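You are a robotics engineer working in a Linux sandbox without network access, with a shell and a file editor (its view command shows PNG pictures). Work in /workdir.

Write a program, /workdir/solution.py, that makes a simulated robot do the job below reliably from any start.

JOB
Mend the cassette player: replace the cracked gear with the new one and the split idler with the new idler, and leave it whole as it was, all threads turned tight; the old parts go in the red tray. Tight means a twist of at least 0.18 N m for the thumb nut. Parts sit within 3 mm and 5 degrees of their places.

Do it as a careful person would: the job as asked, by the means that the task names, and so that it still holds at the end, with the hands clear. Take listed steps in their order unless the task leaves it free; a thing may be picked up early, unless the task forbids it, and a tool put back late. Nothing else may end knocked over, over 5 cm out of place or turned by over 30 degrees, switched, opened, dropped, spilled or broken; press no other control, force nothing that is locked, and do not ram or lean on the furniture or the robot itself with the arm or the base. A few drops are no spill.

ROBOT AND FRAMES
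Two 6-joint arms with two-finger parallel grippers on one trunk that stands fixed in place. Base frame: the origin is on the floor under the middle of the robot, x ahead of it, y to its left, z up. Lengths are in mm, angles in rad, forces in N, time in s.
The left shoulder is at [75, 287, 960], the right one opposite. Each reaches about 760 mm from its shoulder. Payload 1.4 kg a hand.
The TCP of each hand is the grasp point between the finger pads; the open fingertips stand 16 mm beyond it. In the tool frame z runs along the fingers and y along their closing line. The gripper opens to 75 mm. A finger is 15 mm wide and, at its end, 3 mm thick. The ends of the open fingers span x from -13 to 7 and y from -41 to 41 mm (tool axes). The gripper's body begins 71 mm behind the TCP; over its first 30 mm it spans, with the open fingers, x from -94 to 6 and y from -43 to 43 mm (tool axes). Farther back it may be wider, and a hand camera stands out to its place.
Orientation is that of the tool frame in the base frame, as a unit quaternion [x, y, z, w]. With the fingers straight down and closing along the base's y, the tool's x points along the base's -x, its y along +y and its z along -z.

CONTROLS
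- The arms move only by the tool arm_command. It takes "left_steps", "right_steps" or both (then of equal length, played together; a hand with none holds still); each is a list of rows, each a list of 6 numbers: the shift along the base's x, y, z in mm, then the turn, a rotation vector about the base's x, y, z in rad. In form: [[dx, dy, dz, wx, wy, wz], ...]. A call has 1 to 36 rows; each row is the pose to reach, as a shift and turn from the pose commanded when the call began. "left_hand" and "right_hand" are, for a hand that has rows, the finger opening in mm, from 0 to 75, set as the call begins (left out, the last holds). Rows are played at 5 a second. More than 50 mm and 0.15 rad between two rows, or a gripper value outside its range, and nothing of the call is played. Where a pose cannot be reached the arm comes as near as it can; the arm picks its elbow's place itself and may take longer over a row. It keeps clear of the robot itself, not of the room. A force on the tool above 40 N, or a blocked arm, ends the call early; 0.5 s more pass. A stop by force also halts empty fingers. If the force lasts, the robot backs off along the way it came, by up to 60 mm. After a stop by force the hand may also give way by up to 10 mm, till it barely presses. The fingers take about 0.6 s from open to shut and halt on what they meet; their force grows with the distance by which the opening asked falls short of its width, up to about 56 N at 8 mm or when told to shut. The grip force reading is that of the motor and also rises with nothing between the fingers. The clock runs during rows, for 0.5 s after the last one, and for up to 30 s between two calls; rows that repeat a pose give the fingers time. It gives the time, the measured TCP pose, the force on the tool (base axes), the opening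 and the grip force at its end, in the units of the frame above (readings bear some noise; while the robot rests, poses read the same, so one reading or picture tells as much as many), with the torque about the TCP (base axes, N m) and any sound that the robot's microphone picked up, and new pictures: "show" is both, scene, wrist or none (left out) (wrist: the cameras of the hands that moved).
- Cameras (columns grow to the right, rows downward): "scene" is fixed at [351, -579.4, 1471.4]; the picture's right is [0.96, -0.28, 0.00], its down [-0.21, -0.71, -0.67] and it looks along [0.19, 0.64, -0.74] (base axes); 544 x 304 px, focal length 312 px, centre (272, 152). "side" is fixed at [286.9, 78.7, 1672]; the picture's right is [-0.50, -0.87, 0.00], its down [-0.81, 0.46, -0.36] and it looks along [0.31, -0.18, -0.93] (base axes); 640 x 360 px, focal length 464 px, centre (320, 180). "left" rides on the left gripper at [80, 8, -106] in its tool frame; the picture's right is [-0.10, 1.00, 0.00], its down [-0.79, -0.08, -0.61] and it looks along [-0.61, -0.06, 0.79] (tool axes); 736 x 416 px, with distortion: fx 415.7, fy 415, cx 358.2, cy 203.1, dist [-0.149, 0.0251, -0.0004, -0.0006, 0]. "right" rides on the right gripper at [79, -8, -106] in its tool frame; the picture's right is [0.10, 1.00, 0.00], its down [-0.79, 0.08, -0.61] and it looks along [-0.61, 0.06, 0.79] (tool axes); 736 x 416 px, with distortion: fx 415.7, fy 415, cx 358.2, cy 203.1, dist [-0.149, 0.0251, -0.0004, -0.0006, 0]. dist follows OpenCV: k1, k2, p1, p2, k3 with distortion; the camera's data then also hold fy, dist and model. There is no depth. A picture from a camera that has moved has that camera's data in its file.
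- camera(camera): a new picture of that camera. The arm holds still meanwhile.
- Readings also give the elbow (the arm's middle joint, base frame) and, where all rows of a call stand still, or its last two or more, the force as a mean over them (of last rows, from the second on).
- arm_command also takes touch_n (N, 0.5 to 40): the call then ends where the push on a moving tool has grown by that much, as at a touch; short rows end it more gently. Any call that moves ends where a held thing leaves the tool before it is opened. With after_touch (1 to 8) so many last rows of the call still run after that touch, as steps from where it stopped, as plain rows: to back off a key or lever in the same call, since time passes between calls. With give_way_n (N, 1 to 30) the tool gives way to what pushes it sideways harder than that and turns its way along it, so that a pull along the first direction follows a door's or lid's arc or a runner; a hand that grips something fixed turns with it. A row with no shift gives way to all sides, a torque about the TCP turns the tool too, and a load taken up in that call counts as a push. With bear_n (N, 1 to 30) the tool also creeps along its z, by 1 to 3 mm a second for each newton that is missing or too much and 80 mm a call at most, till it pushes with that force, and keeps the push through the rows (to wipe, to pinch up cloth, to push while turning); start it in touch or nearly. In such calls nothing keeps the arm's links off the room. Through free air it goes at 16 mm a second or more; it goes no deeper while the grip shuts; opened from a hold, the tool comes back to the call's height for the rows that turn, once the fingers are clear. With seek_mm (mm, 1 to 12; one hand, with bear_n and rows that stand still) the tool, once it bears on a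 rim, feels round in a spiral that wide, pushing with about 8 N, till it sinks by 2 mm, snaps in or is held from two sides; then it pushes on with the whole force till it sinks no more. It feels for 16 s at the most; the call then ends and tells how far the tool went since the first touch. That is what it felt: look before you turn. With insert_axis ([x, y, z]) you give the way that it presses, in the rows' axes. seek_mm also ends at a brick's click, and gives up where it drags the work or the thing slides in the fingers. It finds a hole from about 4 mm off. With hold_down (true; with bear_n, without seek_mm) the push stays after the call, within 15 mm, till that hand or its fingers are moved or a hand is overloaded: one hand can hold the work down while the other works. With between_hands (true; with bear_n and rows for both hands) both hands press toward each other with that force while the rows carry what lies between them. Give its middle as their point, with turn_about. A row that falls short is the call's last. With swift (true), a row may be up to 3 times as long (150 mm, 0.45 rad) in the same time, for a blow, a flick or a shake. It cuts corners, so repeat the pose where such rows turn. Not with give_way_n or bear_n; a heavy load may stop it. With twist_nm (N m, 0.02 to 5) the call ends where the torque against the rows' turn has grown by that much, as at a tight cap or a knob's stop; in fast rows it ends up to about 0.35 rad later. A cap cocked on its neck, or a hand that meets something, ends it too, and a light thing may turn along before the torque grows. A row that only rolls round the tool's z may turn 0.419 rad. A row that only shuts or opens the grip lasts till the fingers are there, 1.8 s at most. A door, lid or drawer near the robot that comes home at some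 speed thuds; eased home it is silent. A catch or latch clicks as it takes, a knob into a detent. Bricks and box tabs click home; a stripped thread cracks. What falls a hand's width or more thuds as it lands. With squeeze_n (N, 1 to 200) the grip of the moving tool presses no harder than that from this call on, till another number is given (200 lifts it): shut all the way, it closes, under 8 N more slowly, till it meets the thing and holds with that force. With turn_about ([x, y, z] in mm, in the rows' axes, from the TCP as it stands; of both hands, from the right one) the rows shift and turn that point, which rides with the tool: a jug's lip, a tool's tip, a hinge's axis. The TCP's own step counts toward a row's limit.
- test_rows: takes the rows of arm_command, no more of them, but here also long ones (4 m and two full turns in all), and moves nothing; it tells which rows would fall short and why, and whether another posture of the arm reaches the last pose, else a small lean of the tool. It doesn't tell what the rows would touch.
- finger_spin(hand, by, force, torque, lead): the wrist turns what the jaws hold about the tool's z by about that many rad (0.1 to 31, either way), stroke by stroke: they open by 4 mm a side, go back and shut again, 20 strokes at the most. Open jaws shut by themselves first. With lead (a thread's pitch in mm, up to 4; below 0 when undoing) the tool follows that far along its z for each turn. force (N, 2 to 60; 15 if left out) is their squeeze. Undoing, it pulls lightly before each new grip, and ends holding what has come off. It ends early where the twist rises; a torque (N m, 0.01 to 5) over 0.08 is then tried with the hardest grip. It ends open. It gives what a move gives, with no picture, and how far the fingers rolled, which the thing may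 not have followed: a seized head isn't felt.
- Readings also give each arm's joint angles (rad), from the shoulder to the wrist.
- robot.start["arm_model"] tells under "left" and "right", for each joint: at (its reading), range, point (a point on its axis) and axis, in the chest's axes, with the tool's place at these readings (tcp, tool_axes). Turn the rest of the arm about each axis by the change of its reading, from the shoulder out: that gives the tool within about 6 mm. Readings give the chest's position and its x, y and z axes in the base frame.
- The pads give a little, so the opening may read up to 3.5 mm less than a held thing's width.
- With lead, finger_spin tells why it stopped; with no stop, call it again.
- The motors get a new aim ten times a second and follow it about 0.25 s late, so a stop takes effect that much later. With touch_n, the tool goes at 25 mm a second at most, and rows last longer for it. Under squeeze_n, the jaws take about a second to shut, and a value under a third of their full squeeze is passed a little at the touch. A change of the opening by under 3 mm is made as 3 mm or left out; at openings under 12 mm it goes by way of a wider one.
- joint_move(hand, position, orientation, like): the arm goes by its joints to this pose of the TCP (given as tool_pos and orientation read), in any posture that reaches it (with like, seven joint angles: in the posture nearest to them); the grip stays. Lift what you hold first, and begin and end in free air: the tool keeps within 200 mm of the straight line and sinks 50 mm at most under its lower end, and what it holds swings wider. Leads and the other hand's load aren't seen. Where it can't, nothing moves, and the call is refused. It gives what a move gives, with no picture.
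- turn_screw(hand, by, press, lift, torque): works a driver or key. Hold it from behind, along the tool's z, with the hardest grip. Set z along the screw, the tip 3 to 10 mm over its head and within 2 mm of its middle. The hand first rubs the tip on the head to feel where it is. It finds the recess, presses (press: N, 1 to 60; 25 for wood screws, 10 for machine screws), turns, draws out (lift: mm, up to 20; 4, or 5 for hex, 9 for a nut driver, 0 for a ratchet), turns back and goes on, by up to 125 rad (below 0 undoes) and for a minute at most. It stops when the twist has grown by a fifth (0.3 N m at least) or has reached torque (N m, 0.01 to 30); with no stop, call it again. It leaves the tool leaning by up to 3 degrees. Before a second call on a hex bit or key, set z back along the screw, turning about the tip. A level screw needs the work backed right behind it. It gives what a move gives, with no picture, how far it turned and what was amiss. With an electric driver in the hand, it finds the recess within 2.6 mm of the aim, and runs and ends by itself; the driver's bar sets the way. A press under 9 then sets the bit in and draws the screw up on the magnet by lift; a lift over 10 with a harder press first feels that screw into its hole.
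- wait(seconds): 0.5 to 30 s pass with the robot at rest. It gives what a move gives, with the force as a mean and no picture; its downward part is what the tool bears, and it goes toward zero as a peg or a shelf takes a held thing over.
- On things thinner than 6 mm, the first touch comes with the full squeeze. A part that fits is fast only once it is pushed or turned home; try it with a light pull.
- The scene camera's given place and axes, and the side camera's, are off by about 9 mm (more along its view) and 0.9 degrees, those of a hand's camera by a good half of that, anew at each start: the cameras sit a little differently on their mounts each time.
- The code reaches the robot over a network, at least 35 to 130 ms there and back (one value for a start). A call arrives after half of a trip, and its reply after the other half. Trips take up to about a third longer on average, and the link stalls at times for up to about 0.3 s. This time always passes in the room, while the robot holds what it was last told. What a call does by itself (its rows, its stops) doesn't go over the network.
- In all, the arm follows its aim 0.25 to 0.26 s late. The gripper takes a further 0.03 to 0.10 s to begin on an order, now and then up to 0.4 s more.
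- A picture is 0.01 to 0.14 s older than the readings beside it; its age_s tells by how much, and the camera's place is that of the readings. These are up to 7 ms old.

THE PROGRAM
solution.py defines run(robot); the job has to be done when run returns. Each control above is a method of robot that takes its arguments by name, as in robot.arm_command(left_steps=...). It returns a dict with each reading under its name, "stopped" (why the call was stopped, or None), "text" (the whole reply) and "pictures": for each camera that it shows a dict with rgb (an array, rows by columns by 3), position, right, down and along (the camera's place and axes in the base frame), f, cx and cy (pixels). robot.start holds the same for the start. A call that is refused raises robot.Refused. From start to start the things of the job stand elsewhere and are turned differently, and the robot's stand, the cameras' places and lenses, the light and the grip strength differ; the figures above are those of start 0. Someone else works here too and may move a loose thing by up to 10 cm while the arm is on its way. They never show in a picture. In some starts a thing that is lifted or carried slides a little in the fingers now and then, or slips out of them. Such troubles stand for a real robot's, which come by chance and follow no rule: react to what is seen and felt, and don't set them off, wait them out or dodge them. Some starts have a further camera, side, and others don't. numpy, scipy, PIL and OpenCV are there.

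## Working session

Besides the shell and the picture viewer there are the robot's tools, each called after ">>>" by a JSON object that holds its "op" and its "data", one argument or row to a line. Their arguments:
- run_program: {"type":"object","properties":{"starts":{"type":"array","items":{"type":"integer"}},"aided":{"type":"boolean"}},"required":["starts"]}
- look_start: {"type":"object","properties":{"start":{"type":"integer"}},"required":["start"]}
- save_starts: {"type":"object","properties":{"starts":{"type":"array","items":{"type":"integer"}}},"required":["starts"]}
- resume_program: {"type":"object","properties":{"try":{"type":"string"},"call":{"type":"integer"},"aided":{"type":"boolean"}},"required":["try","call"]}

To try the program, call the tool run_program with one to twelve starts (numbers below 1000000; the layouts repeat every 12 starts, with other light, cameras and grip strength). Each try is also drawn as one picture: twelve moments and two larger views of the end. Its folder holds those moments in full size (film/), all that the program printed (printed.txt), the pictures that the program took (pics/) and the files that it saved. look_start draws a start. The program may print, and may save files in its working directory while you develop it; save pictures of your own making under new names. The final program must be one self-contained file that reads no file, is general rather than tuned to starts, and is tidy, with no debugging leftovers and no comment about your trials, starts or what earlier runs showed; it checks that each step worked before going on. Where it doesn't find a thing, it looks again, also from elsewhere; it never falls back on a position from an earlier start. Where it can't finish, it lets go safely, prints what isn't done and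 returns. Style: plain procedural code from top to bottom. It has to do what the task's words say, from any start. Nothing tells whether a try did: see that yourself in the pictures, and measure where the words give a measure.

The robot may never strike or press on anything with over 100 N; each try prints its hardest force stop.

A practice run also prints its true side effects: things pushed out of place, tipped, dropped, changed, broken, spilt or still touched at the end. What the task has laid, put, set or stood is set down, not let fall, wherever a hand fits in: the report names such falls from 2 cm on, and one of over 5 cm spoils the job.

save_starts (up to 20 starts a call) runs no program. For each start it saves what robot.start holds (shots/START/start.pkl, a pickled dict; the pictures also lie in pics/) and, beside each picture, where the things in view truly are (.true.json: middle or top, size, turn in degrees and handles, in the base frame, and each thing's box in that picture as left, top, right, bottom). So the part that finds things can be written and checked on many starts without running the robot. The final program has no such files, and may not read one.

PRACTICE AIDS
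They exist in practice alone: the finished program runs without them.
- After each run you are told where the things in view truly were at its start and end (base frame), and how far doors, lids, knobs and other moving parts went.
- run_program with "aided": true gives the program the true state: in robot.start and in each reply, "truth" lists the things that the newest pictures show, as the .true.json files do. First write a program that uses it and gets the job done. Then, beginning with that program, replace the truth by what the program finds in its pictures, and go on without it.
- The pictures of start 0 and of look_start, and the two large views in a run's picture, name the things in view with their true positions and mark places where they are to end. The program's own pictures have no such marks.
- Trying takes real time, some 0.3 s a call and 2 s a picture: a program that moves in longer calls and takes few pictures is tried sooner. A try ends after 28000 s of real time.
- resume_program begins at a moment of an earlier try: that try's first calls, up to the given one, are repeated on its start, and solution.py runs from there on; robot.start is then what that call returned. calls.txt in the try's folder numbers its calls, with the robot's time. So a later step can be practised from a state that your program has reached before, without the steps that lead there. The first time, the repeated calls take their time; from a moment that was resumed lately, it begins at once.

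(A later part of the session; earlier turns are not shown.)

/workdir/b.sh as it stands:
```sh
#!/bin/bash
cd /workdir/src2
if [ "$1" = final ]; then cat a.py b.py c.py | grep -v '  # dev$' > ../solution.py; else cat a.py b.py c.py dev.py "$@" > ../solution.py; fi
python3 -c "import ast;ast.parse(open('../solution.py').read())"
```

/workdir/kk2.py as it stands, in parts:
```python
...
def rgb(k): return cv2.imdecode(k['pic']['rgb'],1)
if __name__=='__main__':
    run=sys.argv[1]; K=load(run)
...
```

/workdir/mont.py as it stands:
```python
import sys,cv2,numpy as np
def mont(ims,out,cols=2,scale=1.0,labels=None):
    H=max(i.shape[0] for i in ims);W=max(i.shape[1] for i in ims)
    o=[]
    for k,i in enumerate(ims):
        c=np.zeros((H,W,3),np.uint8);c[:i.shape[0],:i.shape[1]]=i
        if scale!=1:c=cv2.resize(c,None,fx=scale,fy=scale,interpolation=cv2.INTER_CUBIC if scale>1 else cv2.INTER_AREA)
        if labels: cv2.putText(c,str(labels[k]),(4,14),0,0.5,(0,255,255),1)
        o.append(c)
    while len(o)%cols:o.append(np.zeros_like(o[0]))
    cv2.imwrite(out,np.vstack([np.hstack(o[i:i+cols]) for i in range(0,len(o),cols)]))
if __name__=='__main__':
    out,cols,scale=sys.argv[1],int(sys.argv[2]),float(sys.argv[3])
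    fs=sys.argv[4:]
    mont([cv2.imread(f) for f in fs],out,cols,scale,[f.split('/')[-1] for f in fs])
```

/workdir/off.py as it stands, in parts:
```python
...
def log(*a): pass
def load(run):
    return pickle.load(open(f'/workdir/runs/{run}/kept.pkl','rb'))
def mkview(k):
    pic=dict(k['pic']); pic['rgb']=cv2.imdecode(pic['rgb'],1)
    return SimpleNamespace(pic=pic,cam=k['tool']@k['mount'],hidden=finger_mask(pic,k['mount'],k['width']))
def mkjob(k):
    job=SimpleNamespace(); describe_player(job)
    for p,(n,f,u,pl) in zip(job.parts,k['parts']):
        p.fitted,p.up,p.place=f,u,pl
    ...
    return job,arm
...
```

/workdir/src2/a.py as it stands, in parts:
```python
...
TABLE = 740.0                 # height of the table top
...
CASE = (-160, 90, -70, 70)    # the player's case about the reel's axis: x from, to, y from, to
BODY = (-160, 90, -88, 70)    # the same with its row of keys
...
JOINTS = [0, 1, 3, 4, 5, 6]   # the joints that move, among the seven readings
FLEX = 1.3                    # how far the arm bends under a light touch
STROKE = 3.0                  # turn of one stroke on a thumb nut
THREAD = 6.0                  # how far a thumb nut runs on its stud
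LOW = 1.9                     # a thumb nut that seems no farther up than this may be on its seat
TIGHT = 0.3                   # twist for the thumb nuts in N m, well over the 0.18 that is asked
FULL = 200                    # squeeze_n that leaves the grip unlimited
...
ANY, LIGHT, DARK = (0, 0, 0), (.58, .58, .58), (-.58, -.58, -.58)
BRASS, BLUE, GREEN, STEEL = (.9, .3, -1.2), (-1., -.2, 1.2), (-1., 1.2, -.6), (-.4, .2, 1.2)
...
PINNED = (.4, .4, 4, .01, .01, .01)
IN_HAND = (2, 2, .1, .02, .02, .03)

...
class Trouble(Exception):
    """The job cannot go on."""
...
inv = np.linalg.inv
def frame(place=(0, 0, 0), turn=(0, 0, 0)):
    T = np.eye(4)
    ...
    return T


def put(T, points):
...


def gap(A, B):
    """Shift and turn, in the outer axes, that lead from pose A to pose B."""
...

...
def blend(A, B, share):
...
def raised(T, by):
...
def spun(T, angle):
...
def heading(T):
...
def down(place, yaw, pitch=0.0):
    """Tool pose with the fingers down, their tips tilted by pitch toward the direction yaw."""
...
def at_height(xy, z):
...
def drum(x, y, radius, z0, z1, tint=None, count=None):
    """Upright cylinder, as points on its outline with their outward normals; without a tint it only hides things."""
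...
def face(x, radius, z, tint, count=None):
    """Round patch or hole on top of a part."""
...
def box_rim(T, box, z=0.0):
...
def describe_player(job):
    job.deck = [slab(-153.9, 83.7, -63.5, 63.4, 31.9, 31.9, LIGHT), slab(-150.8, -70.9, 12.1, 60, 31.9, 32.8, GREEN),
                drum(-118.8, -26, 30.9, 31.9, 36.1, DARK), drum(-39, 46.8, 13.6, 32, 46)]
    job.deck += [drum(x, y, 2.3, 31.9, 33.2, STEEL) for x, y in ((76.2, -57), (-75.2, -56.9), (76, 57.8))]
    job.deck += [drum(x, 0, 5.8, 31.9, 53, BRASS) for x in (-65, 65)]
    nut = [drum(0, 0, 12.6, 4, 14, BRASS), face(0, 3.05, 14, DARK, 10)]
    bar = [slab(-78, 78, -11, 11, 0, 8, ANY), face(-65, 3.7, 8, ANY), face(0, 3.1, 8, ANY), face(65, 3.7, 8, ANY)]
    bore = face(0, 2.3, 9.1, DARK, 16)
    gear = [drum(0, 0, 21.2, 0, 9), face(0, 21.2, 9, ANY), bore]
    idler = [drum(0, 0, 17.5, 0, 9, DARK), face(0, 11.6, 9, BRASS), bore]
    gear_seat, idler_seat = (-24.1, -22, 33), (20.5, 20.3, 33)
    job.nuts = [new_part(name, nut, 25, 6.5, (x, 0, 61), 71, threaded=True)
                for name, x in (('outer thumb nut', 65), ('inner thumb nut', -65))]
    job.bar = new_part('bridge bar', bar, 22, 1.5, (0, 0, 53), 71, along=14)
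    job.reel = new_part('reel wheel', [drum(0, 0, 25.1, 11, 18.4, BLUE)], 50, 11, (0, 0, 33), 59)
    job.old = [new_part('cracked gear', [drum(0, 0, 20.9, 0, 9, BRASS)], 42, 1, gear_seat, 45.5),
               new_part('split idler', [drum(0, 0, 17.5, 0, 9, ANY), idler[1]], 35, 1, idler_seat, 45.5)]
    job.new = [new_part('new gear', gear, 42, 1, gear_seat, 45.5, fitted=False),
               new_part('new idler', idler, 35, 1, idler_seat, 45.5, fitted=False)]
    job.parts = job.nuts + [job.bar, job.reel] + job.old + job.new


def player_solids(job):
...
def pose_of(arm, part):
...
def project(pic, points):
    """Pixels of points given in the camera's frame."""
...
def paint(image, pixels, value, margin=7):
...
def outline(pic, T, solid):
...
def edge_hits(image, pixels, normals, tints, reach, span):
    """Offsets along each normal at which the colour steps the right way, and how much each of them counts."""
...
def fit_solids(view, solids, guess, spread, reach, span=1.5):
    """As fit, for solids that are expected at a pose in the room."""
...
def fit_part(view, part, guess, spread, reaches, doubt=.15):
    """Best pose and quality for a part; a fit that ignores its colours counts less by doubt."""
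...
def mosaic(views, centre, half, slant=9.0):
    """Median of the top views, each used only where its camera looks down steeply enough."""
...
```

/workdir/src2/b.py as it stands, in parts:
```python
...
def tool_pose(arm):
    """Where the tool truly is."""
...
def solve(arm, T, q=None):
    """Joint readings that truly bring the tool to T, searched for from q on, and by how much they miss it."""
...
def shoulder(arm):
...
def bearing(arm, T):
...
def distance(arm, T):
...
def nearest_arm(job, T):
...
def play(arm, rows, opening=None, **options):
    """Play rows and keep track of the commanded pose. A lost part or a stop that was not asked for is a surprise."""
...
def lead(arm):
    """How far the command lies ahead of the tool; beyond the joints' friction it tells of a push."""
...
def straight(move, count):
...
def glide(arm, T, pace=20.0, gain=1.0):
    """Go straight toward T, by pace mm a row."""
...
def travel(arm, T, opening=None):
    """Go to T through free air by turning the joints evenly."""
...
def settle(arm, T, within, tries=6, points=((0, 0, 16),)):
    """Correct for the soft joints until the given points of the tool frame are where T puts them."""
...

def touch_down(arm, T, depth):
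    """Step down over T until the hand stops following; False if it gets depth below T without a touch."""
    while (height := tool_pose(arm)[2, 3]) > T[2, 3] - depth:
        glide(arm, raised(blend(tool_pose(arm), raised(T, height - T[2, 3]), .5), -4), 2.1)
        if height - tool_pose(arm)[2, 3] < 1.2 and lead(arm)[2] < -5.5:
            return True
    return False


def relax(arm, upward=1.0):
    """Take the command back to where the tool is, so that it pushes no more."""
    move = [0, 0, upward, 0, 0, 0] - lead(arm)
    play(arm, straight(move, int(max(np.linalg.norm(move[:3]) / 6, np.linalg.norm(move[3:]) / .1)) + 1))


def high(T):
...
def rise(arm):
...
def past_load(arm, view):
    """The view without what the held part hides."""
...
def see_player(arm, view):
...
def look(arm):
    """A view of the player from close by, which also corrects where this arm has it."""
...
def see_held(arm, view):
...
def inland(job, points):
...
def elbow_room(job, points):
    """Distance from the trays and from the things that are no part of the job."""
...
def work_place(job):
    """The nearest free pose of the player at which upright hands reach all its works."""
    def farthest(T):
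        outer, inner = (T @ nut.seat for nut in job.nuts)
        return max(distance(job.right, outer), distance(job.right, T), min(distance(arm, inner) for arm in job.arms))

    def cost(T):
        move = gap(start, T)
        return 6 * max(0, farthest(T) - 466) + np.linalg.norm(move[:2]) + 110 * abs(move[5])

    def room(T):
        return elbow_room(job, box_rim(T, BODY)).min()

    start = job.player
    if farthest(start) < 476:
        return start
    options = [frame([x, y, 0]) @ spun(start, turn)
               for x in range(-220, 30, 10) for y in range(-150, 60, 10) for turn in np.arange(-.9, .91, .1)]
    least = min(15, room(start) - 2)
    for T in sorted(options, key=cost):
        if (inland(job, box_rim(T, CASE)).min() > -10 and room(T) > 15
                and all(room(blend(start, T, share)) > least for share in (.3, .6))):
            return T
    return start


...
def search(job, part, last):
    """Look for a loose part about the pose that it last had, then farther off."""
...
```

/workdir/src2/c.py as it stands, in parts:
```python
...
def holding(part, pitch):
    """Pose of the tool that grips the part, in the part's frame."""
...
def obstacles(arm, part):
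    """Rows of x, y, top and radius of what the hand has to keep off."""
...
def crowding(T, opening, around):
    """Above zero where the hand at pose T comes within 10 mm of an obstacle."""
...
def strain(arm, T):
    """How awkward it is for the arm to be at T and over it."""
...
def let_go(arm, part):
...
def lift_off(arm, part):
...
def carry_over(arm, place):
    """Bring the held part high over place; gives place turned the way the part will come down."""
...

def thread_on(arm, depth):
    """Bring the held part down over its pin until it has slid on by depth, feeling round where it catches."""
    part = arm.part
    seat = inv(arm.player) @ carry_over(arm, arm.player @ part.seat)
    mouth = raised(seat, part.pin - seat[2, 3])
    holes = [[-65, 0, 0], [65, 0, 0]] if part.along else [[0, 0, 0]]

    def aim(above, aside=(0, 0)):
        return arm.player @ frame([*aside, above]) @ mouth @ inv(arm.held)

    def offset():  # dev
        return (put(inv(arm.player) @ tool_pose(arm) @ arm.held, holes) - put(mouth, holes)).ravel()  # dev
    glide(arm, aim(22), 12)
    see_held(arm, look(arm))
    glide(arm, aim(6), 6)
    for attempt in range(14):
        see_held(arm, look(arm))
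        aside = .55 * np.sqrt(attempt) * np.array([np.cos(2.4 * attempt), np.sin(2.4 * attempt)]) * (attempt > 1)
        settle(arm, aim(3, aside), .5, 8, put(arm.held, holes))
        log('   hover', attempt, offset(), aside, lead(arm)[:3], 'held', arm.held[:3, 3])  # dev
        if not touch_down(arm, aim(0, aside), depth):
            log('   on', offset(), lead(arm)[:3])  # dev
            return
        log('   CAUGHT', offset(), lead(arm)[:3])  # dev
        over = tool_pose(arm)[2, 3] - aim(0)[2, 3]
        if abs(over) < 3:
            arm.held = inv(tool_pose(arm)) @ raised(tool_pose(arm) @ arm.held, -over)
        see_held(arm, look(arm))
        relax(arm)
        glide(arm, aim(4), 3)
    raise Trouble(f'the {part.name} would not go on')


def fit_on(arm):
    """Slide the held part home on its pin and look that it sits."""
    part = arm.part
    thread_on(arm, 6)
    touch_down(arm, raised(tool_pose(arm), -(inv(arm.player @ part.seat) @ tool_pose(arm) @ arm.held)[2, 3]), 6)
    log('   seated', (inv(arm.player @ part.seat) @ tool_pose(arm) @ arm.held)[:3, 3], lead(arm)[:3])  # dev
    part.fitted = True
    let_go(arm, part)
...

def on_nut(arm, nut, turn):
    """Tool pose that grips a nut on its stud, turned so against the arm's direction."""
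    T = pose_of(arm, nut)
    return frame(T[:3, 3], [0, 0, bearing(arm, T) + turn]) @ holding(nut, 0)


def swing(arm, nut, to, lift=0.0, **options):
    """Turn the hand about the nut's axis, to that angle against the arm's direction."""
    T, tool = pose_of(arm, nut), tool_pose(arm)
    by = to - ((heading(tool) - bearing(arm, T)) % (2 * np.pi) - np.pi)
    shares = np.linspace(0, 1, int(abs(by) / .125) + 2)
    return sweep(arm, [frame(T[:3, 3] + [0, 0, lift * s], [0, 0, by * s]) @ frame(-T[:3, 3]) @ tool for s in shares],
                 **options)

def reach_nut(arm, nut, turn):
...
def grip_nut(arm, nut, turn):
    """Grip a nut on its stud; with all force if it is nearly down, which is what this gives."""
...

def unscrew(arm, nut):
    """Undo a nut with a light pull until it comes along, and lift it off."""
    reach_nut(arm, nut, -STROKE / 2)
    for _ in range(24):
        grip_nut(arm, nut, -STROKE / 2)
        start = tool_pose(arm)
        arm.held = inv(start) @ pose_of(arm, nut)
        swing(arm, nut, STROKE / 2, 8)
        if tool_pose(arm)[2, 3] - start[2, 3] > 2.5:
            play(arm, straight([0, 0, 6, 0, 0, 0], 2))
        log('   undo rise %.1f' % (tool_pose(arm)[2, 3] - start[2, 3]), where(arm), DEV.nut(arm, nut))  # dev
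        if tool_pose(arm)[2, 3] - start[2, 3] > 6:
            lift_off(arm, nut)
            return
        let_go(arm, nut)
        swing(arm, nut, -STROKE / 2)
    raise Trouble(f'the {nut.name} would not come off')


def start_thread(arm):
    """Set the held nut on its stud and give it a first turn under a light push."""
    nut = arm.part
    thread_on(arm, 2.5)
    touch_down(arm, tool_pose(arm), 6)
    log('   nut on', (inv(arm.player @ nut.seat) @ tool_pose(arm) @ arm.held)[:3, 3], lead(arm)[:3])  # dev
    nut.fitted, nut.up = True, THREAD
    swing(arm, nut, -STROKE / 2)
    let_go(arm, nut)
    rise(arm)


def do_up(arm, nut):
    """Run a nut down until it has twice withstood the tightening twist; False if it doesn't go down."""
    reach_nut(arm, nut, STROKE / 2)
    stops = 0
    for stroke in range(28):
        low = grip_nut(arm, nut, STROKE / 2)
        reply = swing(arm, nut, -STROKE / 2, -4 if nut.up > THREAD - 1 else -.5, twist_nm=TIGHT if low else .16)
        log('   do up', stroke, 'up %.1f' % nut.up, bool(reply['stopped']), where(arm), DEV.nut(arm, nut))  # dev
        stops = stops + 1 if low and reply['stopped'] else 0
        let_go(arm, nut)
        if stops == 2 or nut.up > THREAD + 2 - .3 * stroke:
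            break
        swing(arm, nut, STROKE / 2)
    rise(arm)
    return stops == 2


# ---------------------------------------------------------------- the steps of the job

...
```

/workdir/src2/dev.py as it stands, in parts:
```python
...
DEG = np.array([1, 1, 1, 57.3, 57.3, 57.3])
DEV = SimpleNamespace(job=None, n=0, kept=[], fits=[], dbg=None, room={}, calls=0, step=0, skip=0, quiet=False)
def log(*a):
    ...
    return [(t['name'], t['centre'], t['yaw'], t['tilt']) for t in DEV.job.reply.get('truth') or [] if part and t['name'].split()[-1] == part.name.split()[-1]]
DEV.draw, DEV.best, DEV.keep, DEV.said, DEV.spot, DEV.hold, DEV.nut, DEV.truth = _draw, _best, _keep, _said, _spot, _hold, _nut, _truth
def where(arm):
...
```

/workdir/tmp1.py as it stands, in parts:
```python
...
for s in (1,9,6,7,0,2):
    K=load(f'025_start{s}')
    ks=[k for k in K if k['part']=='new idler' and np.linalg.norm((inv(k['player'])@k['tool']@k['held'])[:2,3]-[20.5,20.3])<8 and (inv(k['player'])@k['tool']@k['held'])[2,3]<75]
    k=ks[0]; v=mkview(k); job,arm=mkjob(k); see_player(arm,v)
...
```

View /workdir/v/a.png

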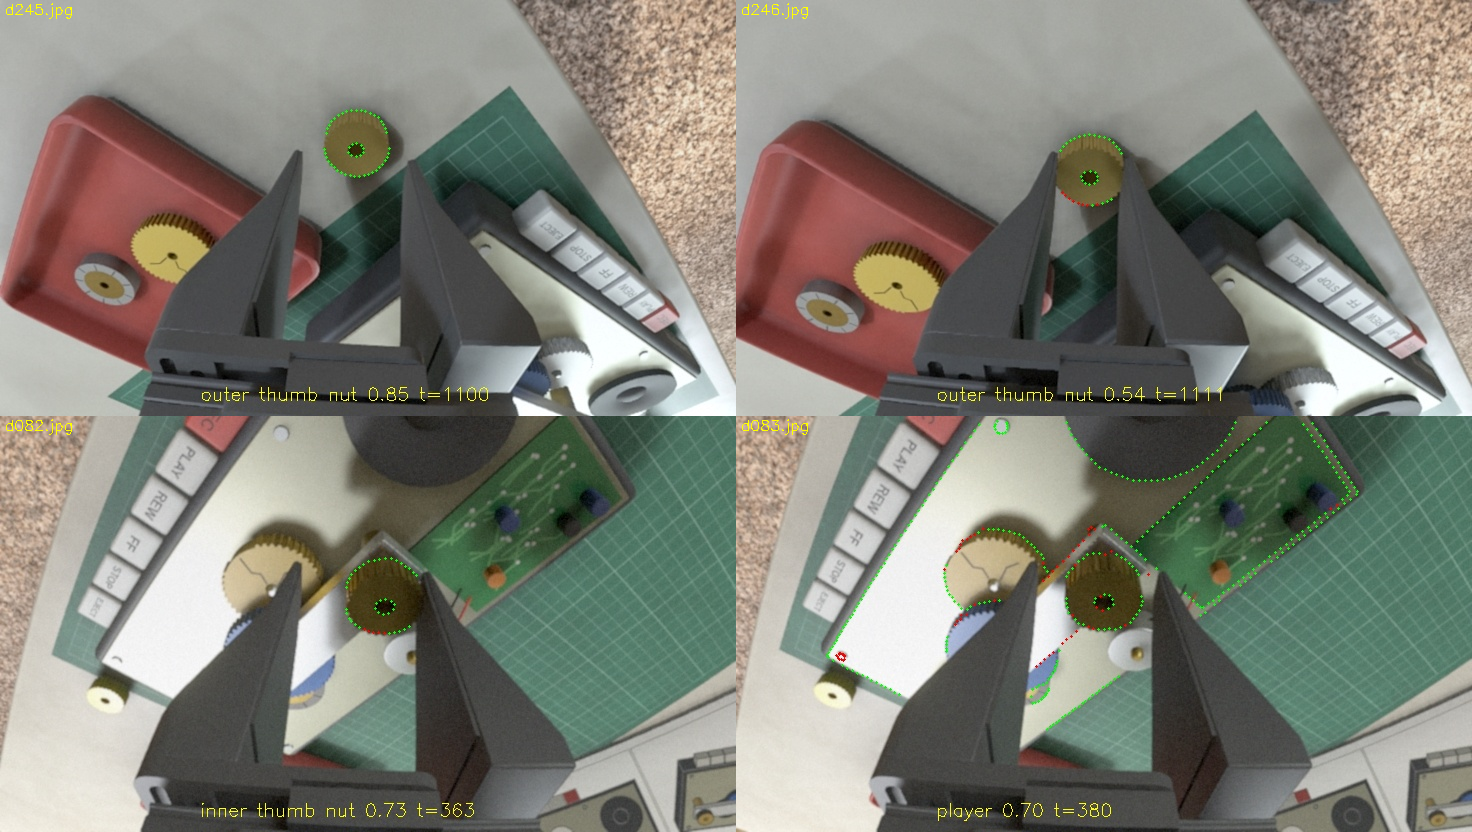

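```bash
cd /workdir && cat > tmp2.py <<'E'
exec(open('off.py').read())
np.set_printoptions(precision=2)
for s in (0,1,2,4,5,6,7,8,9,11):
    job,k,_,_=pickle.load(open(f'runs/025_start{s}/ck2.pkl','rb'))
    out=[]
    for nut in job.nuts:
        T=job.player@nut.seat
        arm=nearest_arm(job,T)
        G=frame(T[:3,3],[0,0,bearing(arm,T)])@holding(nut,0)
        out.append('%s d %.0f q2 %.2f'%(arm.side,distance(arm,T),solve(arm,G)[0][2]))
    arm=job.right
    lim=[solve(arm,frame([*(shoulder(arm)+d*np.array([.9,.436])),801],[0,0,.451])@holding(nut,0))[0][2] for d in (445,455,465,475)]
    print(s,out,np.array(lim),'start x %.0f now %.0f'%(job.start[0,3],job.player[0,3]),'inland %.0f'%inland(job,box_rim(job.player,CASE)).min(), arm.fix[6:9])
E
python3 tmp2.py
cat > dims.py <<'E'
exec(open('off.py').read())
from multiprocessing import Pool
np.set_printoptions(precision=2)
# name: (x,y,r,z,arc,tint,own top, needs fitted, needs absent)
def feats(job):
    P={p.name:p for p in job.parts}
    F={}
    i,g=(20.5,20.35),(-24.1,-21.95)
    if P['new idler'].fitted:
        F.update(idler_hub=(*i,11.6,42,'all',BRASS,42.5),idler_far=(*i,17.3,41.7,'far',DARK,42.5),idler_near=(*i,17.3,33.2,'near',DARK,42.5))
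    if P['new gear'].fitted:
        F.update(gear_far=(*g,21.2,42,'far',ANY,42.5),gear_top_near=(*g,21.2,42,'near',ANY,42.5))
    if P['cracked gear'].fitted:
        F.update(old_far=(*g,20.9,42,'far',BRASS,42.5),old_near=(*g,20.9,33,'near',BRASS,42.5))
    if P['reel wheel'].fitted:
        F.update(reel_far=(0,0,25.1,51.4,'far',BLUE,52),reel_near=(0,0,25.1,44,'near',BLUE,52))
    if not P['new idler'].fitted and not P['split idler'].fitted: F.update(wash_i=(*i,7.5,32.8,'far',BRASS,34),wash_i_near=(*i,7.5,32.2,'near',BRASS,34))
    if not P['new gear'].fitted and not P['cracked gear'].fitted: F.update(wash_g=(*g,7.5,32.8,'far',BRASS,34),wash_g_near=(*g,7.5,32.2,'near',BRASS,34))
    for n,x in (('outer thumb nut',65),('inner thumb nut',-65)):
        if P[n].fitted and P[n].up==0 and P['cracked gear'].fitted and P['outer thumb nut'].fitted:
            F.update({n[:5]+'_far':(x,0,12.6,75,'far',BRASS,76),n[:5]+'_near':(x,0,12.6,65,'near',BRASS,76),n[:5]+'_hole':(x,0,3.05,75,'all',DARK,76)})
    return F
def work(run):
    out=[]
    for k in load(run):
        if k['player'] is None or k['t']<75: continue
        rel=inv(k['player'])@k['tool']
        if np.linalg.norm(rel[:2,3])>110 or rel[2,3]>130: continue
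        job,arm=mkjob(k); F=feats(job)
        if not F: continue
        v=past_load(arm,mkview(k))
        T,q,_=fit_solids(v,job.deck,arm.player,(4,4,3,.01,.01,.02),8)
        if q<.7: continue
        C=inv(v.cam)@T; eye=inv(C)[:2,3]
        top=np.full(v.hidden.shape,-1e4,np.float32)
        for s in sorted(player_solids(job),key=lambda s:s['z1']): paint(top,outline(v.pic,C,s),float(s['z1']))
        top[v.hidden]=1e4
        im=v.pic['rgb'].astype(np.float32)
        for name,(x,y,r,z,arc,tint,own) in F.items():
            a=np.linspace(0,2*np.pi,40,endpoint=False); o=np.c_[np.cos(a),np.sin(a)]
            c=((eye-[x,y]-r*o)*o).sum(1)/np.linalg.norm(eye-[x,y])
            o=o[{'all':c>-2,'near':c>.1,'far':c<-.1}[arc]]
            if not len(o): continue
            pts=at_height([x,y]+r*o,z); px=project(v.pic,put(C,pts))
            ok=(px>6).all(1)&(px<np.array([730,410])).all(1); o,pts,px=o[ok],pts[ok],px[ok]
            ok=top[px[:,1].astype(int),px[:,0].astype(int)]<=own; o,pts,px=o[ok],pts[ok],px[ok]
            if len(o)<4: continue
            al=project(v.pic,put(C,pts+.1*at_height(o[:,::-1]*[-1,1],0)))-px
            nr=al[:,::-1]*[-1,1]/np.linalg.norm(al,axis=1,keepdims=True)
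            J=np.stack([((project(v.pic,put(C,pts+.01*d))-px)*nr).sum(1)/.01 for d in (np.array([1,0,0]),np.array([0,1,0]),at_height(o,0),np.array([0,0,1]))],1)
            off,st=edge_hits(im,px,nr,np.tile(tint,(len(px),1)).astype(float),4,2)
            b=st.argmax(1); n=np.arange(len(b)); ok=st[n,b]>.5
            out.append((name,J[ok],off[n,b][ok],(x,y,r,z)))
    return out
if __name__=='__main__':
    R=sum(Pool(4).map(work,[f'025_start{s}' for s in (0,1,2,4,5,6,7,8,9,11)]),[])
    for name in sorted({r[0] for r in R}):
        J=np.vstack([r[1] for r in R if r[0]==name]); y=np.concatenate([r[2] for r in R if r[0]==name]); p=np.array(next(r[3] for r in R if r[0]==name))
        if len(y)<30: continue
        s=least_squares(lambda x:J@x-y,np.zeros(4),loss='cauchy',f_scale=.7)
        s2=least_squares(lambda x:J[:,2:]@x-y,np.zeros(2),loss='cauchy',f_scale=.7)
        print('%-14s'%name,len(y),p+s.x,'mad %.2f'%np.median(np.abs(s.fun)),'| r,z only',p[2:]+s2.x,'mad %.2f'%np.median(np.abs(s2.fun)))
E
nproc; python3 dims.py
```

```text
0 ['right d 396 q2 1.37', 'left d 473 q2 0.62'] [0.96 0.84 0.7  0.49] start x 480 now 425 inland -3 [ 3.99  5.15 -2.12]
1 ['right d 327 q2 1.79', 'right d 455 q2 0.83'] [0.96 0.84 0.7  0.48] start x 524 now 431 inland 17 [31.9   6.22 -5.38]
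2 ['right d 442 q2 1.04', 'right d 464 q2 0.78'] [1.   0.9  0.77 0.6 ] start x 512 now 489 inland 5 [36.47 -5.25 -0.73]
4 ['right d 422 q2 1.17', 'right d 475 q2 0.51'] [0.96 0.85 0.71 0.52] start x 501 now 501 inland 24 [30.15  9.76 -1.54]
5 ['right d 397 q2 1.36', 'right d 466 q2 0.69'] [0.96 0.84 0.7  0.49] start x 482 now 464 inland 35 [ 29.92 -18.13  -1.07]
6 ['right d 441 q2 1.01', 'left d 436 q2 1.05'] [0.96 0.85 0.71 0.51] start x 548 now 430 inland -1 [13.47 -4.64  1.86]
7 ['right d 434 q2 1.07', 'left d 457 q2 0.84'] [0.96 0.84 0.7  0.48] start x 482 now 437 inland 75 [11.58  3.51 -2.04]
8 ['right d 450 q2 0.90', 'left d 358 q2 1.61'] [0.96 0.84 0.7  0.51] start x 506 now 388 inland 25 [ 7.64 24.13 -1.26]
9 ['right d 432 q2 1.11', 'right d 471 q2 0.60'] [0.98 0.86 0.72 0.51] start x 505 now 456 inland -5 [  4.35 -27.04  -1.19]
11 ['right d 411 q2 1.27', 'right d 454 q2 0.87'] [0.97 0.86 0.72 0.53] start x 481 now 481 inland 105 [28.17  5.88 -3.37]
2
gear_far       2108 [-23.86 -21.97  21.27  41.54] mad 0.57 | r,z only [21.18 41.55] mad 0.60
gear_top_near  1106 [-23.97 -22.16  21.09  41.53] mad 0.61 | r,z only [21.2  41.75] mad 0.67
idler_far      1031 [20.33 20.31 17.36 41.77] mad 0.21 | r,z only [17.43 41.61] mad 0.26
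idler_hub      1541 [20.34 20.47 12.07 41.86] mad 0.30 | r,z only [12.11 41.99] mad 0.39
idler_near     611 [20.39 20.45 17.25 33.02] mad 0.31 | r,z only [17.32 33.25] mad 0.32
old_far        1797 [-24.09 -21.8   21.02  41.4 ] mad 0.49 | r,z only [21.01 41.36] mad 0.51
old_near       1473 [-24.01 -21.43  20.15  30.78] mad 0.63 | r,z only [19.77 30.32] mad 0.72
reel_far       2573 [-0.03 -0.12 25.2  51.16] mad 0.44 | r,z only [25.19 51.1 ] mad 0.45
reel_near      1350 [-0.19  0.09 24.7  42.93] mad 0.65 | r,z only [24.71 42.86] mad 0.63
wash_g_near    88 [-23.94 -21.96   7.65  31.91] mad 0.26 | r,z only [ 7.61 31.74] mad 0.33
wash_i         39 [20.9  20.46  7.63 32.27] mad 0.20 | r,z only [ 7.67 31.96] mad 0.46
wash_i_near    99 [20.88 20.49  7.6  31.61] mad 0.37 | r,z only [ 7.24 30.82] mad 0.61
```

```bash
cd /workdir && python3 - <<'E'
def sub(f,a,b,n=1):
    s=open(f).read(); assert s.count(a)>=1,(f,a); assert n==0 or s.count(a)==n,(f,a,s.count(a)); open(f,'w').write(s.replace(a,b))
sub('src2/a.py','''    bore = face(0, 2.3, 9.1, DARK, 16)
    gear = [drum(0, 0, 21.2, 0, 9), face(0, 21.2, 9, ANY), bore]
    idler = [drum(0, 0, 17.5, 0, 9, DARK), face(0, 11.6, 9, BRASS), bore]
    gear_seat, idler_seat = (-24.1, -22, 33), (20.5, 20.3, 33)''','''    bore = face(0, 2.55, 8.9, DARK, 16)
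    gear = [drum(0, 0, 21.2, 0, 8.8), face(0, 21.2, 8.8, ANY), bore]
    idler = [drum(0, 0, 17.35, 0, 8.8, DARK), face(0, 12.05, 8.8, BRASS), bore]
    gear_seat, idler_seat = (-24, -22, 32.8), (20.5, 20.4, 33)''')
sub('src2/a.py',"[drum(0, 0, 25.1, 11, 18.4, BLUE)]","[drum(0, 0, 25.1, 10.5, 18.2, BLUE)]")
sub('src2/a.py',"[drum(0, 0, 20.9, 0, 9, BRASS)]","[drum(0, 0, 21, 0, 8.7, BRASS)]")
sub('src2/a.py',"[drum(0, 0, 17.5, 0, 9, ANY), idler[1]]","[drum(0, 0, 17.35, 0, 8.8, ANY), idler[1]]")
E
cat > tmp3.py <<'E'
exec(open('off.py').read())
import re
from multiprocessing import Pool
def work(run):
    K=load(run); out=[]
    ts=[float(l.split()[0]) for l in open(f'runs/{run}/log.txt') if 'CAUGHT' in l]
    for t in ts:
        k=next(k for k in K if k['t']>t+.3)
        job,arm=mkjob(k); v=mkview(k); see_player(arm,v); part=arm.part
        first=[x for x in K if x['part']==part.name and x['t']<=k['t']]
        i=max(j for j,x in enumerate(K) if x['t']<=k['t'] and x['part']!=part.name)+1
        H=K[i]['held']; r=[]
        for sz in (.1,2):
            T=k['tool']@H
            for _ in range(2):
                T,q=fit_part(v,part,T,(2,2,sz,.01,.01,.03),(6,),0)
            r+=[*(inv(arm.player@raised(part.seat,part.pin-part.seat[2,3]))@T)[:3,3],q*10]
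        out.append((run,part.name,r))
    return out
R=sum(Pool(2).map(work,[f'025_start{s}' for s in (0,1,2,5,6,7,8,9,11)]+['024_start10','024_start3']),[])
for key in sorted({(r[1],r[0]) for r in R}):
    A=np.array([r[2] for r in R if (r[1],r[0])==key])
    print(key,len(A),'first',A[0],'median z touch %.1f free %.1f sd %.1f'%(np.median(A[:,2]),np.median(A[:,6]),A[:,6].std()),'min |xy| free',np.sort(np.hypot(A[:,4],A[:,5]))[:3])
E
python3 tmp3.py
```

```text
('bridge bar', '024_start3') 1 first [ 1.   2.1  0.   7.9  1.2  2.2 -0.4  8.1] median z touch 0.0 free -0.4 sd 0.0 min |xy| free [2.5]
('bridge bar', '025_start5') 1 first [ 0.   1.5  0.5  7.7 -0.6  1.5 -0.6  8.3] median z touch 0.5 free -0.6 sd 0.0 min |xy| free [1.6]
('inner thumb nut', '025_start2') 2 first [-1.   1.5 -1.   8.2 -1.1  1.1 -0.6  8.2] median z touch -1.0 free -0.7 sd 0.1 min |xy| free [1.6 1.9]
('inner thumb nut', '025_start5') 1 first [-0.4 -2.3  0.4  8.3  0.1 -2.3  1.1  8.4] median z touch 0.4 free 1.1 sd 0.0 min |xy| free [2.3]
('inner thumb nut', '025_start8') 1 first [ 1.3 -0.2 -0.1  8.4  1.9  0.1 -1.   8.5] median z touch -0.1 free -1.0 sd 0.0 min |xy| free [1.9]
('new gear', '025_start6') 2 first [ 1.5 -1.2 -0.6  7.4  1.1 -1.4 -0.1  7.4] median z touch -0.6 free -0.2 sd 0.1 min |xy| free [1.8 3.1]
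('new idler', '024_start10') 5 first [-1.4  1.2 -0.4  8.4 -1.5  1.5 -0.8  8.4] median z touch -0.4 free -0.8 sd 0.6 min |xy| free [0.8 2.1 2.5]
('new idler', '024_start3') 2 first [-0.1  0.2 -1.8  8.6  0.1  0.4 -2.3  8.6] median z touch -1.1 free -1.5 sd 0.8 min |xy| free [0.4 1.3]
('new idler', '025_start0') 5 first [ 0.2  0.4 -2.   7.9 -1.   0.1 -2.8  8.2] median z touch -0.2 free -1.0 sd 0.7 min |xy| free [1.  2.5 3.8]
('new idler', '025_start1') 14 first [ 0.1  1.2 -1.2  8.6  0.   1.2 -1.3  8.6] median z touch -1.2 free -1.4 sd 0.7 min |xy| free [0.2 0.2 0.3]
('new idler', '025_start11') 1 first [-1.1  0.1 -0.9  8.6 -1.2  0.6 -1.5  8.6] median z touch -0.9 free -1.5 sd 0.0 min |xy| free [1.3]
('new idler', '025_start6') 13 first [ 1.   0.3  0.1  8.5  1.5  1.1 -0.5  8.6] median z touch 0.1 free -0.5 sd 0.5 min |xy| free [0.1 0.9 1.5]
('new idler', '025_start7') 7 first [-0.8  1.6 -0.3  8.4 -0.1  2.6 -1.1  8.5] median z touch -0.2 free -1.1 sd 0.1 min |xy| free [2.4 2.6 3.1]
('new idler', '025_start8') 1 first [ 0.3  0.1  1.7  7.8  1.5  1.  -0.5  8.6] median z touch 1.7 free -0.5 sd 0.0 min |xy| free [1.9]
('new idler', '025_start9') 14 first [ 0.6  1.  -0.1  8.1  1.1  2.2 -1.   8.2] median z touch -0.1 free -1.0 sd 0.4 min |xy| free [0.9 1.1 2.2]
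('outer thumb nut', '025_start0') 1 first [-1.7  2.8  1.2  4.2 -0.7  0.7 -4.3  8.6] median z touch 1.2 free -4.3 sd 0.0 min |xy| free [1.]
('outer thumb nut', '025_start11') 2 first [-0.1  0.8  0.7  8.3 -0.   1.1  0.2  8.3] median z touch 0.7 free -0.7 sd 0.9 min |xy| free [1.1 1.2]
('outer thumb nut', '025_start2') 3 first [-0.7  2.8 -1.   8.2 -0.7  3.  -1.3  8.3] median z touch -0.1 free -0.4 sd 0.5 min |xy| free [2.4 2.5 3.1]
('outer thumb nut', '025_start6') 14 first [ 0.3  0.   4.5  5.1 -4.5 -0.3 -1.6  8.4] median z touch 4.7 free -1.3 sd 0.2 min |xy| free [4.5 4.6 4.9]
('outer thumb nut', '025_start7') 1 first [-0.9 -0.7  2.6  4.8 -1.9  1.6 -2.2  8.4] median z touch 2.6 free -2.2 sd 0.0 min |xy| free [2.5]
('reel wheel', '024_start10') 1 first [-1.6  1.4  1.4  8.1 -1.6  1.3  1.5  8.1] median z touch 1.4 free 1.5 sd 0.0 min |xy| free [2.1]
('reel wheel', '025_start2') 1 first [-0.   2.8  0.9  7.5 -0.3  2.2  1.6  7.7] median z touch 0.9 free 1.6 sd 0.0 min |xy| free [2.3]
('reel wheel', '025_start6') 2 first [1.3 0.2 1.5 8.1 1.4 0.5 1.1 8. ] median z touch 1.4 free 1.0 sd 0.1 min |xy| free [1.5 1.6]
```

```bash
cd /workdir && cat > ed.py <<'E'
def sub(f,a,b,n=1):
    f='/workdir/src2/'+f
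    s=open(f).read(); assert s.count(a)>=1,(f,a); assert n==0 or s.count(a)==n,(f,a,s.count(a)); open(f,'w').write(s.replace(a,b))
def fun(f,name,new):
    import re
    f='/workdir/src2/'+f
    s=open(f).read()
    m=re.search(r'^def %s\(.*?(?=\n\n\n|\Z)'%name,s,re.S|re.M); assert m,name
    open(f,'w').write(s[:m.start()]+new.strip('\n')+('\n' if m.end()==len(s) else '')+s[m.end():])
E
grep -h 'floor' runs/025_start*/log.txt | awk '{print $5}' | sort -n | tr '\n' ' '; echo; grep -H 'floor' runs/025_start*/log.txt | awk '$6>2' | cut -c1-100
python3 - <<'E'
exec(open('/workdir/ed.py').read())
sub('a.py','IN_HAND = (2, 2, .1, .02, .02, .03)','IN_HAND = (2, 2, 1.5, .02, .02, .03)')
sub('a.py','FLEX = 1.3 ','FLEX = 1.5 ')
sub('a.py',"(x, 0, 61), 71, threaded","(x, 0, 61), 70.5, threaded")
sub('a.py',"(0, 0, 53), 71, along","(0, 0, 53), 70.5, along")
sub('a.py',"(0, 0, 33), 59)","(0, 0, 33), 60)")
sub('a.py',"45.5","45",4)
sub('a.py',"TIGHT = 0.3 ","REACH = 452                   # farthest from the shoulder that an upright hand can swing round a thumb nut\nTIGHT = 0.3 ")
sub('b.py',"farthest(T) - 466","farthest(T) - REACH")
sub('b.py',"farthest(start) < 476","farthest(start) < REACH + 9")
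fun('b.py','touch_down','''
def touch_down(arm, T, depth):
    """Step down over T until the hand stops following; False if it gets depth below T without a touch."""
    stalls = 0
    while (height := tool_pose(arm)[2, 3]) > T[2, 3] - depth:
        glide(arm, raised(blend(tool_pose(arm), raised(T, height - T[2, 3]), .5), -4), 2.1)
        stalls = stalls + 1 if height - tool_pose(arm)[2, 3] < 1.2 else 0
        DEV.steps.append('%.1f/%.0f' % (height - tool_pose(arm)[2, 3], lead(arm)[2]))  # dev
        if stalls > 1 and lead(arm)[2] < -10.5:
            DEV.flush()  # dev
            return True
    DEV.flush()  # dev
    return False
''')
sub('dev.py',"DEV.draw, DEV.best,","def _flush():\n    log('     steps', *DEV.steps)\n    DEV.steps = []\nDEV.steps, DEV.flush = [], _flush\nDEV.draw, DEV.best,")
fun('c.py','thread_on','''
def thread_on(arm, depth):
    """Bring the held part down over its pin until it has slid on by depth.

    Where it catches, it is wiggled in light touch toward where the pin is seen, and then ever wider about that place.
    """
    part = arm.part
    seat = inv(arm.player) @ carry_over(arm, arm.player @ part.seat)
    mouth = raised(seat, part.pin - seat[2, 3])
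    holes = [[-65, 0, 0], [65, 0, 0]] if part.along else [[0, 0, 0]]

    def aim(above, aside=(0, 0)):
        return arm.player @ frame([*aside, above]) @ mouth @ inv(arm.held)

    def offset():  # dev
        return (put(inv(arm.player) @ tool_pose(arm) @ arm.held, holes) - put(mouth, holes)).ravel()  # dev
    for above, pace in ((22, 12), (8, 6)):
        glide(arm, aim(above), pace)
        see_held(arm, look(arm))
    settle(arm, aim(4), .6, 6, put(arm.held, holes))
    log('   hover', offset(), lead(arm)[:3], 'held', arm.held[:3, 3])  # dev
    aside = (0, 0)
    for attempt in range(24):
        if not touch_down(arm, aim(0, aside), depth):
            log('   on', offset(), lead(arm)[:3])  # dev
            return
        see_held(arm, look(arm))
        log('   CAUGHT', attempt, offset(), aside, lead(arm)[:3])  # dev
        if tool_pose(arm)[2, 3] > aim(-depth)[2, 3]:
            aside = .55 * np.sqrt(max(0, attempt - 2)) * np.array([np.cos(2.4 * attempt), np.sin(2.4 * attempt)])
            wiggle(arm, aim(0, aside))
    raise Trouble(f'the {part.name} would not go on')


def wiggle(arm, T):
    """Ease the push and move sideways toward T in small circles, which shake off the friction."""
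    move = gap(tool_pose(arm), T)
    move[2] = -5 - lead(arm)[2]
    angles = np.linspace(0, 4 * np.pi, 12)
    circles = np.c_[np.cos(angles), np.sin(angles), np.zeros((12, 4))] * np.linspace(3.5, 0, 12)[:, None]
    play(arm, move + circles)
''')
E
./b.sh; cat > tmp2.py <<'E'
exec(open('off.py').read())
for s in (0,1,2,4,5,6,7,8,9,11,'3','10'):
    job,k,_,_=pickle.load(open(f'runs/025_start{s}/ck1.pkl' if isinstance(s,int) else f'runs/024_start{s}/ck1.pkl','rb'))
    T=work_place(job)
    outer,inner=(T@n.seat for n in job.nuts)
    print(s,gap(job.player,T)[[0,1,5]]*[1,1,57.3],'d %.0f %.0f %.0f/%.0f'%(distance(job.right,outer),distance(job.right,T),distance(job.right,inner),distance(job.left,inner)),'inland %.0f room %.0f'%(inland(job,box_rim(T,CASE)).min(),elbow_room(job,box_rim(T,BODY)).min()))
E
python3 tmp2.py
```

```text
-1.4 -1.3 -1.2 -1.2 -1.1 -1.0 -0.9 -0.9 -0.9 -0.6 -0.6 -0.4 -0.4 -0.3 -0.3 -0.3 -0.2 -0.2 -0.1 -0.1 0.1 0.1 0.1 0.2 0.3 0.3 0.3 0.3 0.4 0.5 0.5 0.5 0.6 0.6 0.6 0.7 0.7 0.8 0.8 0.8 0.9 0.9 0.9 1.1 1.1 1.2 1.2 1.3 1.5 1.6 1.7 1.8 1.9 2.6 3.3 5.3 5.5 
runs/025_start6/log.txt:1107 #245    floor True 5.3 4.6 [-2.2 -0.2 -7.2]
runs/025_start7/log.txt:1062 #209    floor True 5.5 3.7 [-2.2  0.3 -5.6]
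0 [-70.   30.   11.5] d 395 438 486/446 inland -10 room 25
1 [-100.    0.   -0.] d 321 386 450/558 inland 9 room 26
2 [-30. -30.  -0.] d 427 433 449/511 inland -2 room 29
4 [-20. -10.  -0.] d 401 423 453/564 inland 4 room 15
5 [-20.  -20.    5.7] d 397 421 452/541 inland 41 room 16
6 [-140.   -70.   -34.4] d 414 450 491/424 inland -8 room 19
7 [-70. -40.  -0.] d 407 449 496/441 inland 49 room 31
8 [-140.  -10.   -0.] d 433 454 482/341 inland 2 room 23
9 [-50.  -20.   17.2] d 430 446 471/548 inland -5 room 22
11 [0. 0. 0.] d 411 428 454/557 inland 105 room 27
3 [-70. -10.  -0.] d 409 423 447/477 inland 121 room 16
10 [-20.   0.  -0.] d 389 415 449/530 inland 28 room 40
```

```bash
cd /workdir && cat > tmp2.py <<'E'
exec(open('off.py').read())
from mont import mont
ims=[]
for s in (9,0,2,8):
    job,k,_,_=pickle.load(open(f'runs/025_start{s}/ck1.pkl','rb'))
    K=load(f'025_start{s}')
    views=[mkview(k) for k in K if 20<k['t']<76]
    rgb,pts=mosaic(views,(450,0,TABLE),(250,480))
    im=cv2.resize(rgb.astype(np.uint8)[:,:,::-1].copy(),None,fx=2,fy=2)
    def P(p,c):
        for x in p: cv2.circle(im,(int((x[0]-200)/1.5),int((x[1]+480)/1.5)),1,c,-1)
    P(box_rim(work_place(job),BODY),(0,255,255)); P(job.clutter[:-1],(0,0,255))
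    P(np.c_[np.full(100,job.edge),np.linspace(-400,400,100)],(255,0,0))
    ims.append(im[::-1].copy())
mont(ims,'v/a.png',4,1)
E
python3 tmp2.py && echo ok
```

```text
ok
```

View /workdir/v/a.png

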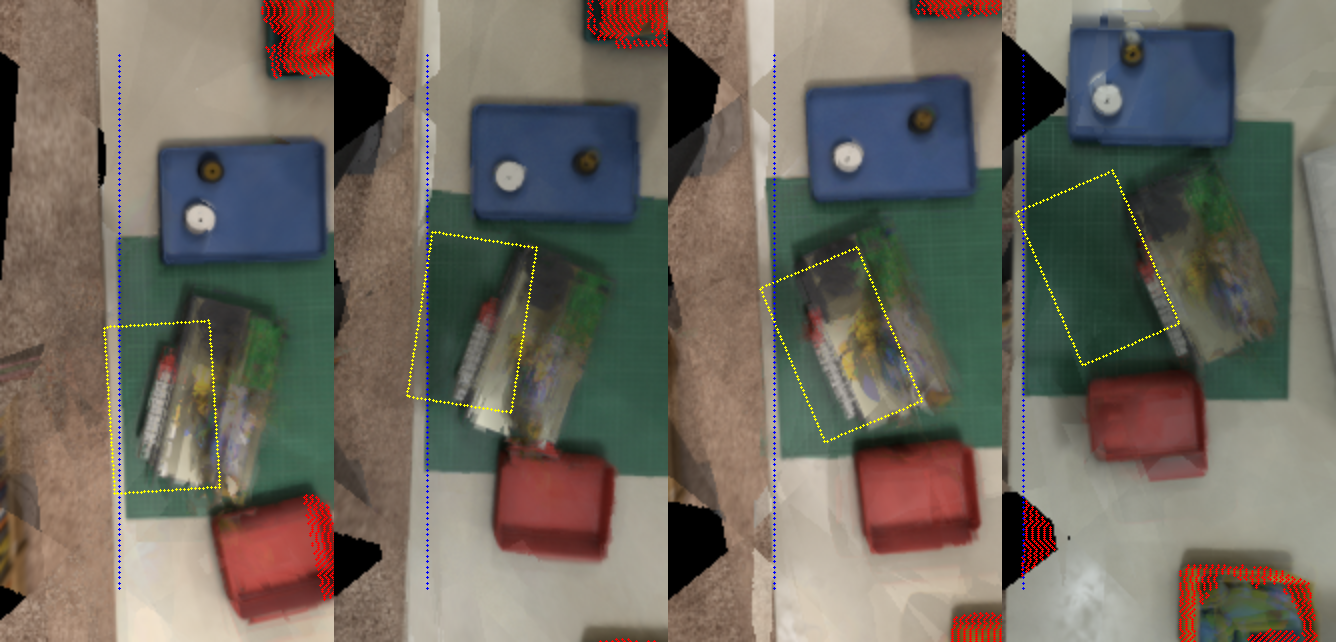

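```bash
cd /workdir && python3 - <<'E'
exec(open('/workdir/ed.py').read())
sub('a.py',"STROKE = 3.0                  # turn of one stroke on a thumb nut\n","")
fun('c.py','spins','''
def spins(arm, part, place, hold, around, flip=0, turns=np.arange(-1.8, 1.81, .15)):
    """Cost and angle for each way to turn the hold about the part at place, best first; the bar has only two."""
    if part.along:
        ways = [(0, 0), (flip, np.pi)]
    else:
        ways = [(0, bearing(arm, place) - heading(place @ hold) + np.pi + turn) for turn in turns]
    poses = [spun(place, angle) @ hold for _, angle in ways]
    return sorted((extra + strain(arm, T) + crowding(T, part.size + 12, around), angle)
                  for (extra, angle), T in zip(ways, poses))
''')
fun('c.py','carry_over','''
def carry_over(arm, place, **choice):
    """Bring the held part high over place; gives place turned the way the part will come down."""
    hold = inv(arm.held)
    place = spun(place, spins(arm, arm.part, place, hold, obstacles(arm, arm.part), 4, **choice)[0][1])
    travel(arm, high(place @ hold))
    return place
''')
sub('c.py',"def thread_on(arm, depth):","def thread_on(arm, depth, **choice):")
sub('c.py',"carry_over(arm, arm.player @ part.seat)","carry_over(arm, arm.player @ part.seat, **choice)")
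sub('c.py',"    aside = (0, 0)\n","    aside = (0, 0)\n    if DEV.miss: aside = DEV.miss; settle(arm, aim(4, aside), .6, 6, put(arm.held, holes))  # dev\n")
sub('dev.py',"quiet=False)","quiet=False, miss=None)")
fun('c.py','on_nut','''
def on_nut(arm, nut, turn):
    """Tool pose that grips a nut on its stud, turned so against the arm's direction."""
    T = arm.player @ raised(nut.seat, nut.up)
    return frame(T[:3, 3], [0, 0, bearing(arm, T) + turn]) @ holding(nut, 0)


def stroke(arm, nut):
    """Least and greatest turn of the hand on a nut; both to one side if the arm would be stretched in between."""
    least = next((turn for turn in (0, .6, .9) if solve(arm, on_nut(arm, nut, turn))[0][2] > .66), 1.2)
    log('stroke', least)  # dev
    return (least, 2.05) if least else (-1.5, 1.5)
''')
fun('c.py','unscrew','''
def unscrew(arm, nut):
    """Undo a nut with a light pull until it comes along, and lift it off."""
    least, most = stroke(arm, nut)
    reach_nut(arm, nut, least)
    for _ in np.arange(0, 75, most - least):
        grip_nut(arm, nut, least)
        start = tool_pose(arm)
        arm.held = inv(start) @ pose_of(arm, nut)
        swing(arm, nut, most, 8)
        if tool_pose(arm)[2, 3] - start[2, 3] > 2.5:
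            play(arm, straight([0, 0, 6, 0, 0, 0], 2))
        log('   undo rise %.1f' % (tool_pose(arm)[2, 3] - start[2, 3]), where(arm), DEV.nut(arm, nut))  # dev
        if tool_pose(arm)[2, 3] - start[2, 3] > 6:
            lift_off(arm, nut)
            return
        let_go(arm, nut)
        swing(arm, nut, least)
    raise Trouble(f'the {nut.name} would not come off')
''')
fun('c.py','start_thread','''
def start_thread(arm):
    """Set the held nut on its stud and give it a first turn under a light push."""
    nut = arm.part
    least, most = stroke(arm, nut)
    thread_on(arm, 2.5, turns=[most])
    touch_down(arm, tool_pose(arm), 6)
    log('   nut on', (inv(arm.player @ nut.seat) @ tool_pose(arm) @ arm.held)[:3, 3], lead(arm)[:3])  # dev
    nut.fitted, nut.up = True, THREAD
    swing(arm, nut, least)
    let_go(arm, nut)
    rise(arm)
''')
fun('c.py','do_up','''
def do_up(arm, nut):
    """Run a nut down until it has twice withstood the tightening twist; False if it doesn't go down."""
    least, most = stroke(arm, nut)
    reach_nut(arm, nut, most)
    stops = 0
    for turned in np.arange(0, 84, most - least):
        low = grip_nut(arm, nut, most)
        reply = swing(arm, nut, least, -4 if nut.up > THREAD - 1 else -.5, twist_nm=TIGHT if low else .16)
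        log('   do up', turned, 'up %.1f' % nut.up, bool(reply['stopped']), where(arm), DEV.nut(arm, nut))  # dev
        stops = stops + 1 if low and reply['stopped'] else 0
        let_go(arm, nut)
        if stops == 2 or nut.up > THREAD + 2 - .1 * turned:
            break
        swing(arm, nut, most)
    rise(arm)
    return stops == 2
''')
E
cat > src2/x_seek.py <<'E'

def fit_on(arm, **k):
    for DEV.miss in (None, (2.5, 0), (-2.5, 0), (0, 2.5), (0, -2.5), (2, 2), (-2, -2), None):
        log('MISS', DEV.miss)
        thread_on(arm, 2.5 if k else 6, **k)
        relax(arm)
        glide(arm, raised(tool_pose(arm), 20), 4)
        rise(arm)
    raise Trouble('test over')
def start_thread(arm):
    fit_on(arm, turns=[1.5])
E
grep -n STROKE src2/*.py; ./b.sh x_seek.py
```

```text
(no output)
```

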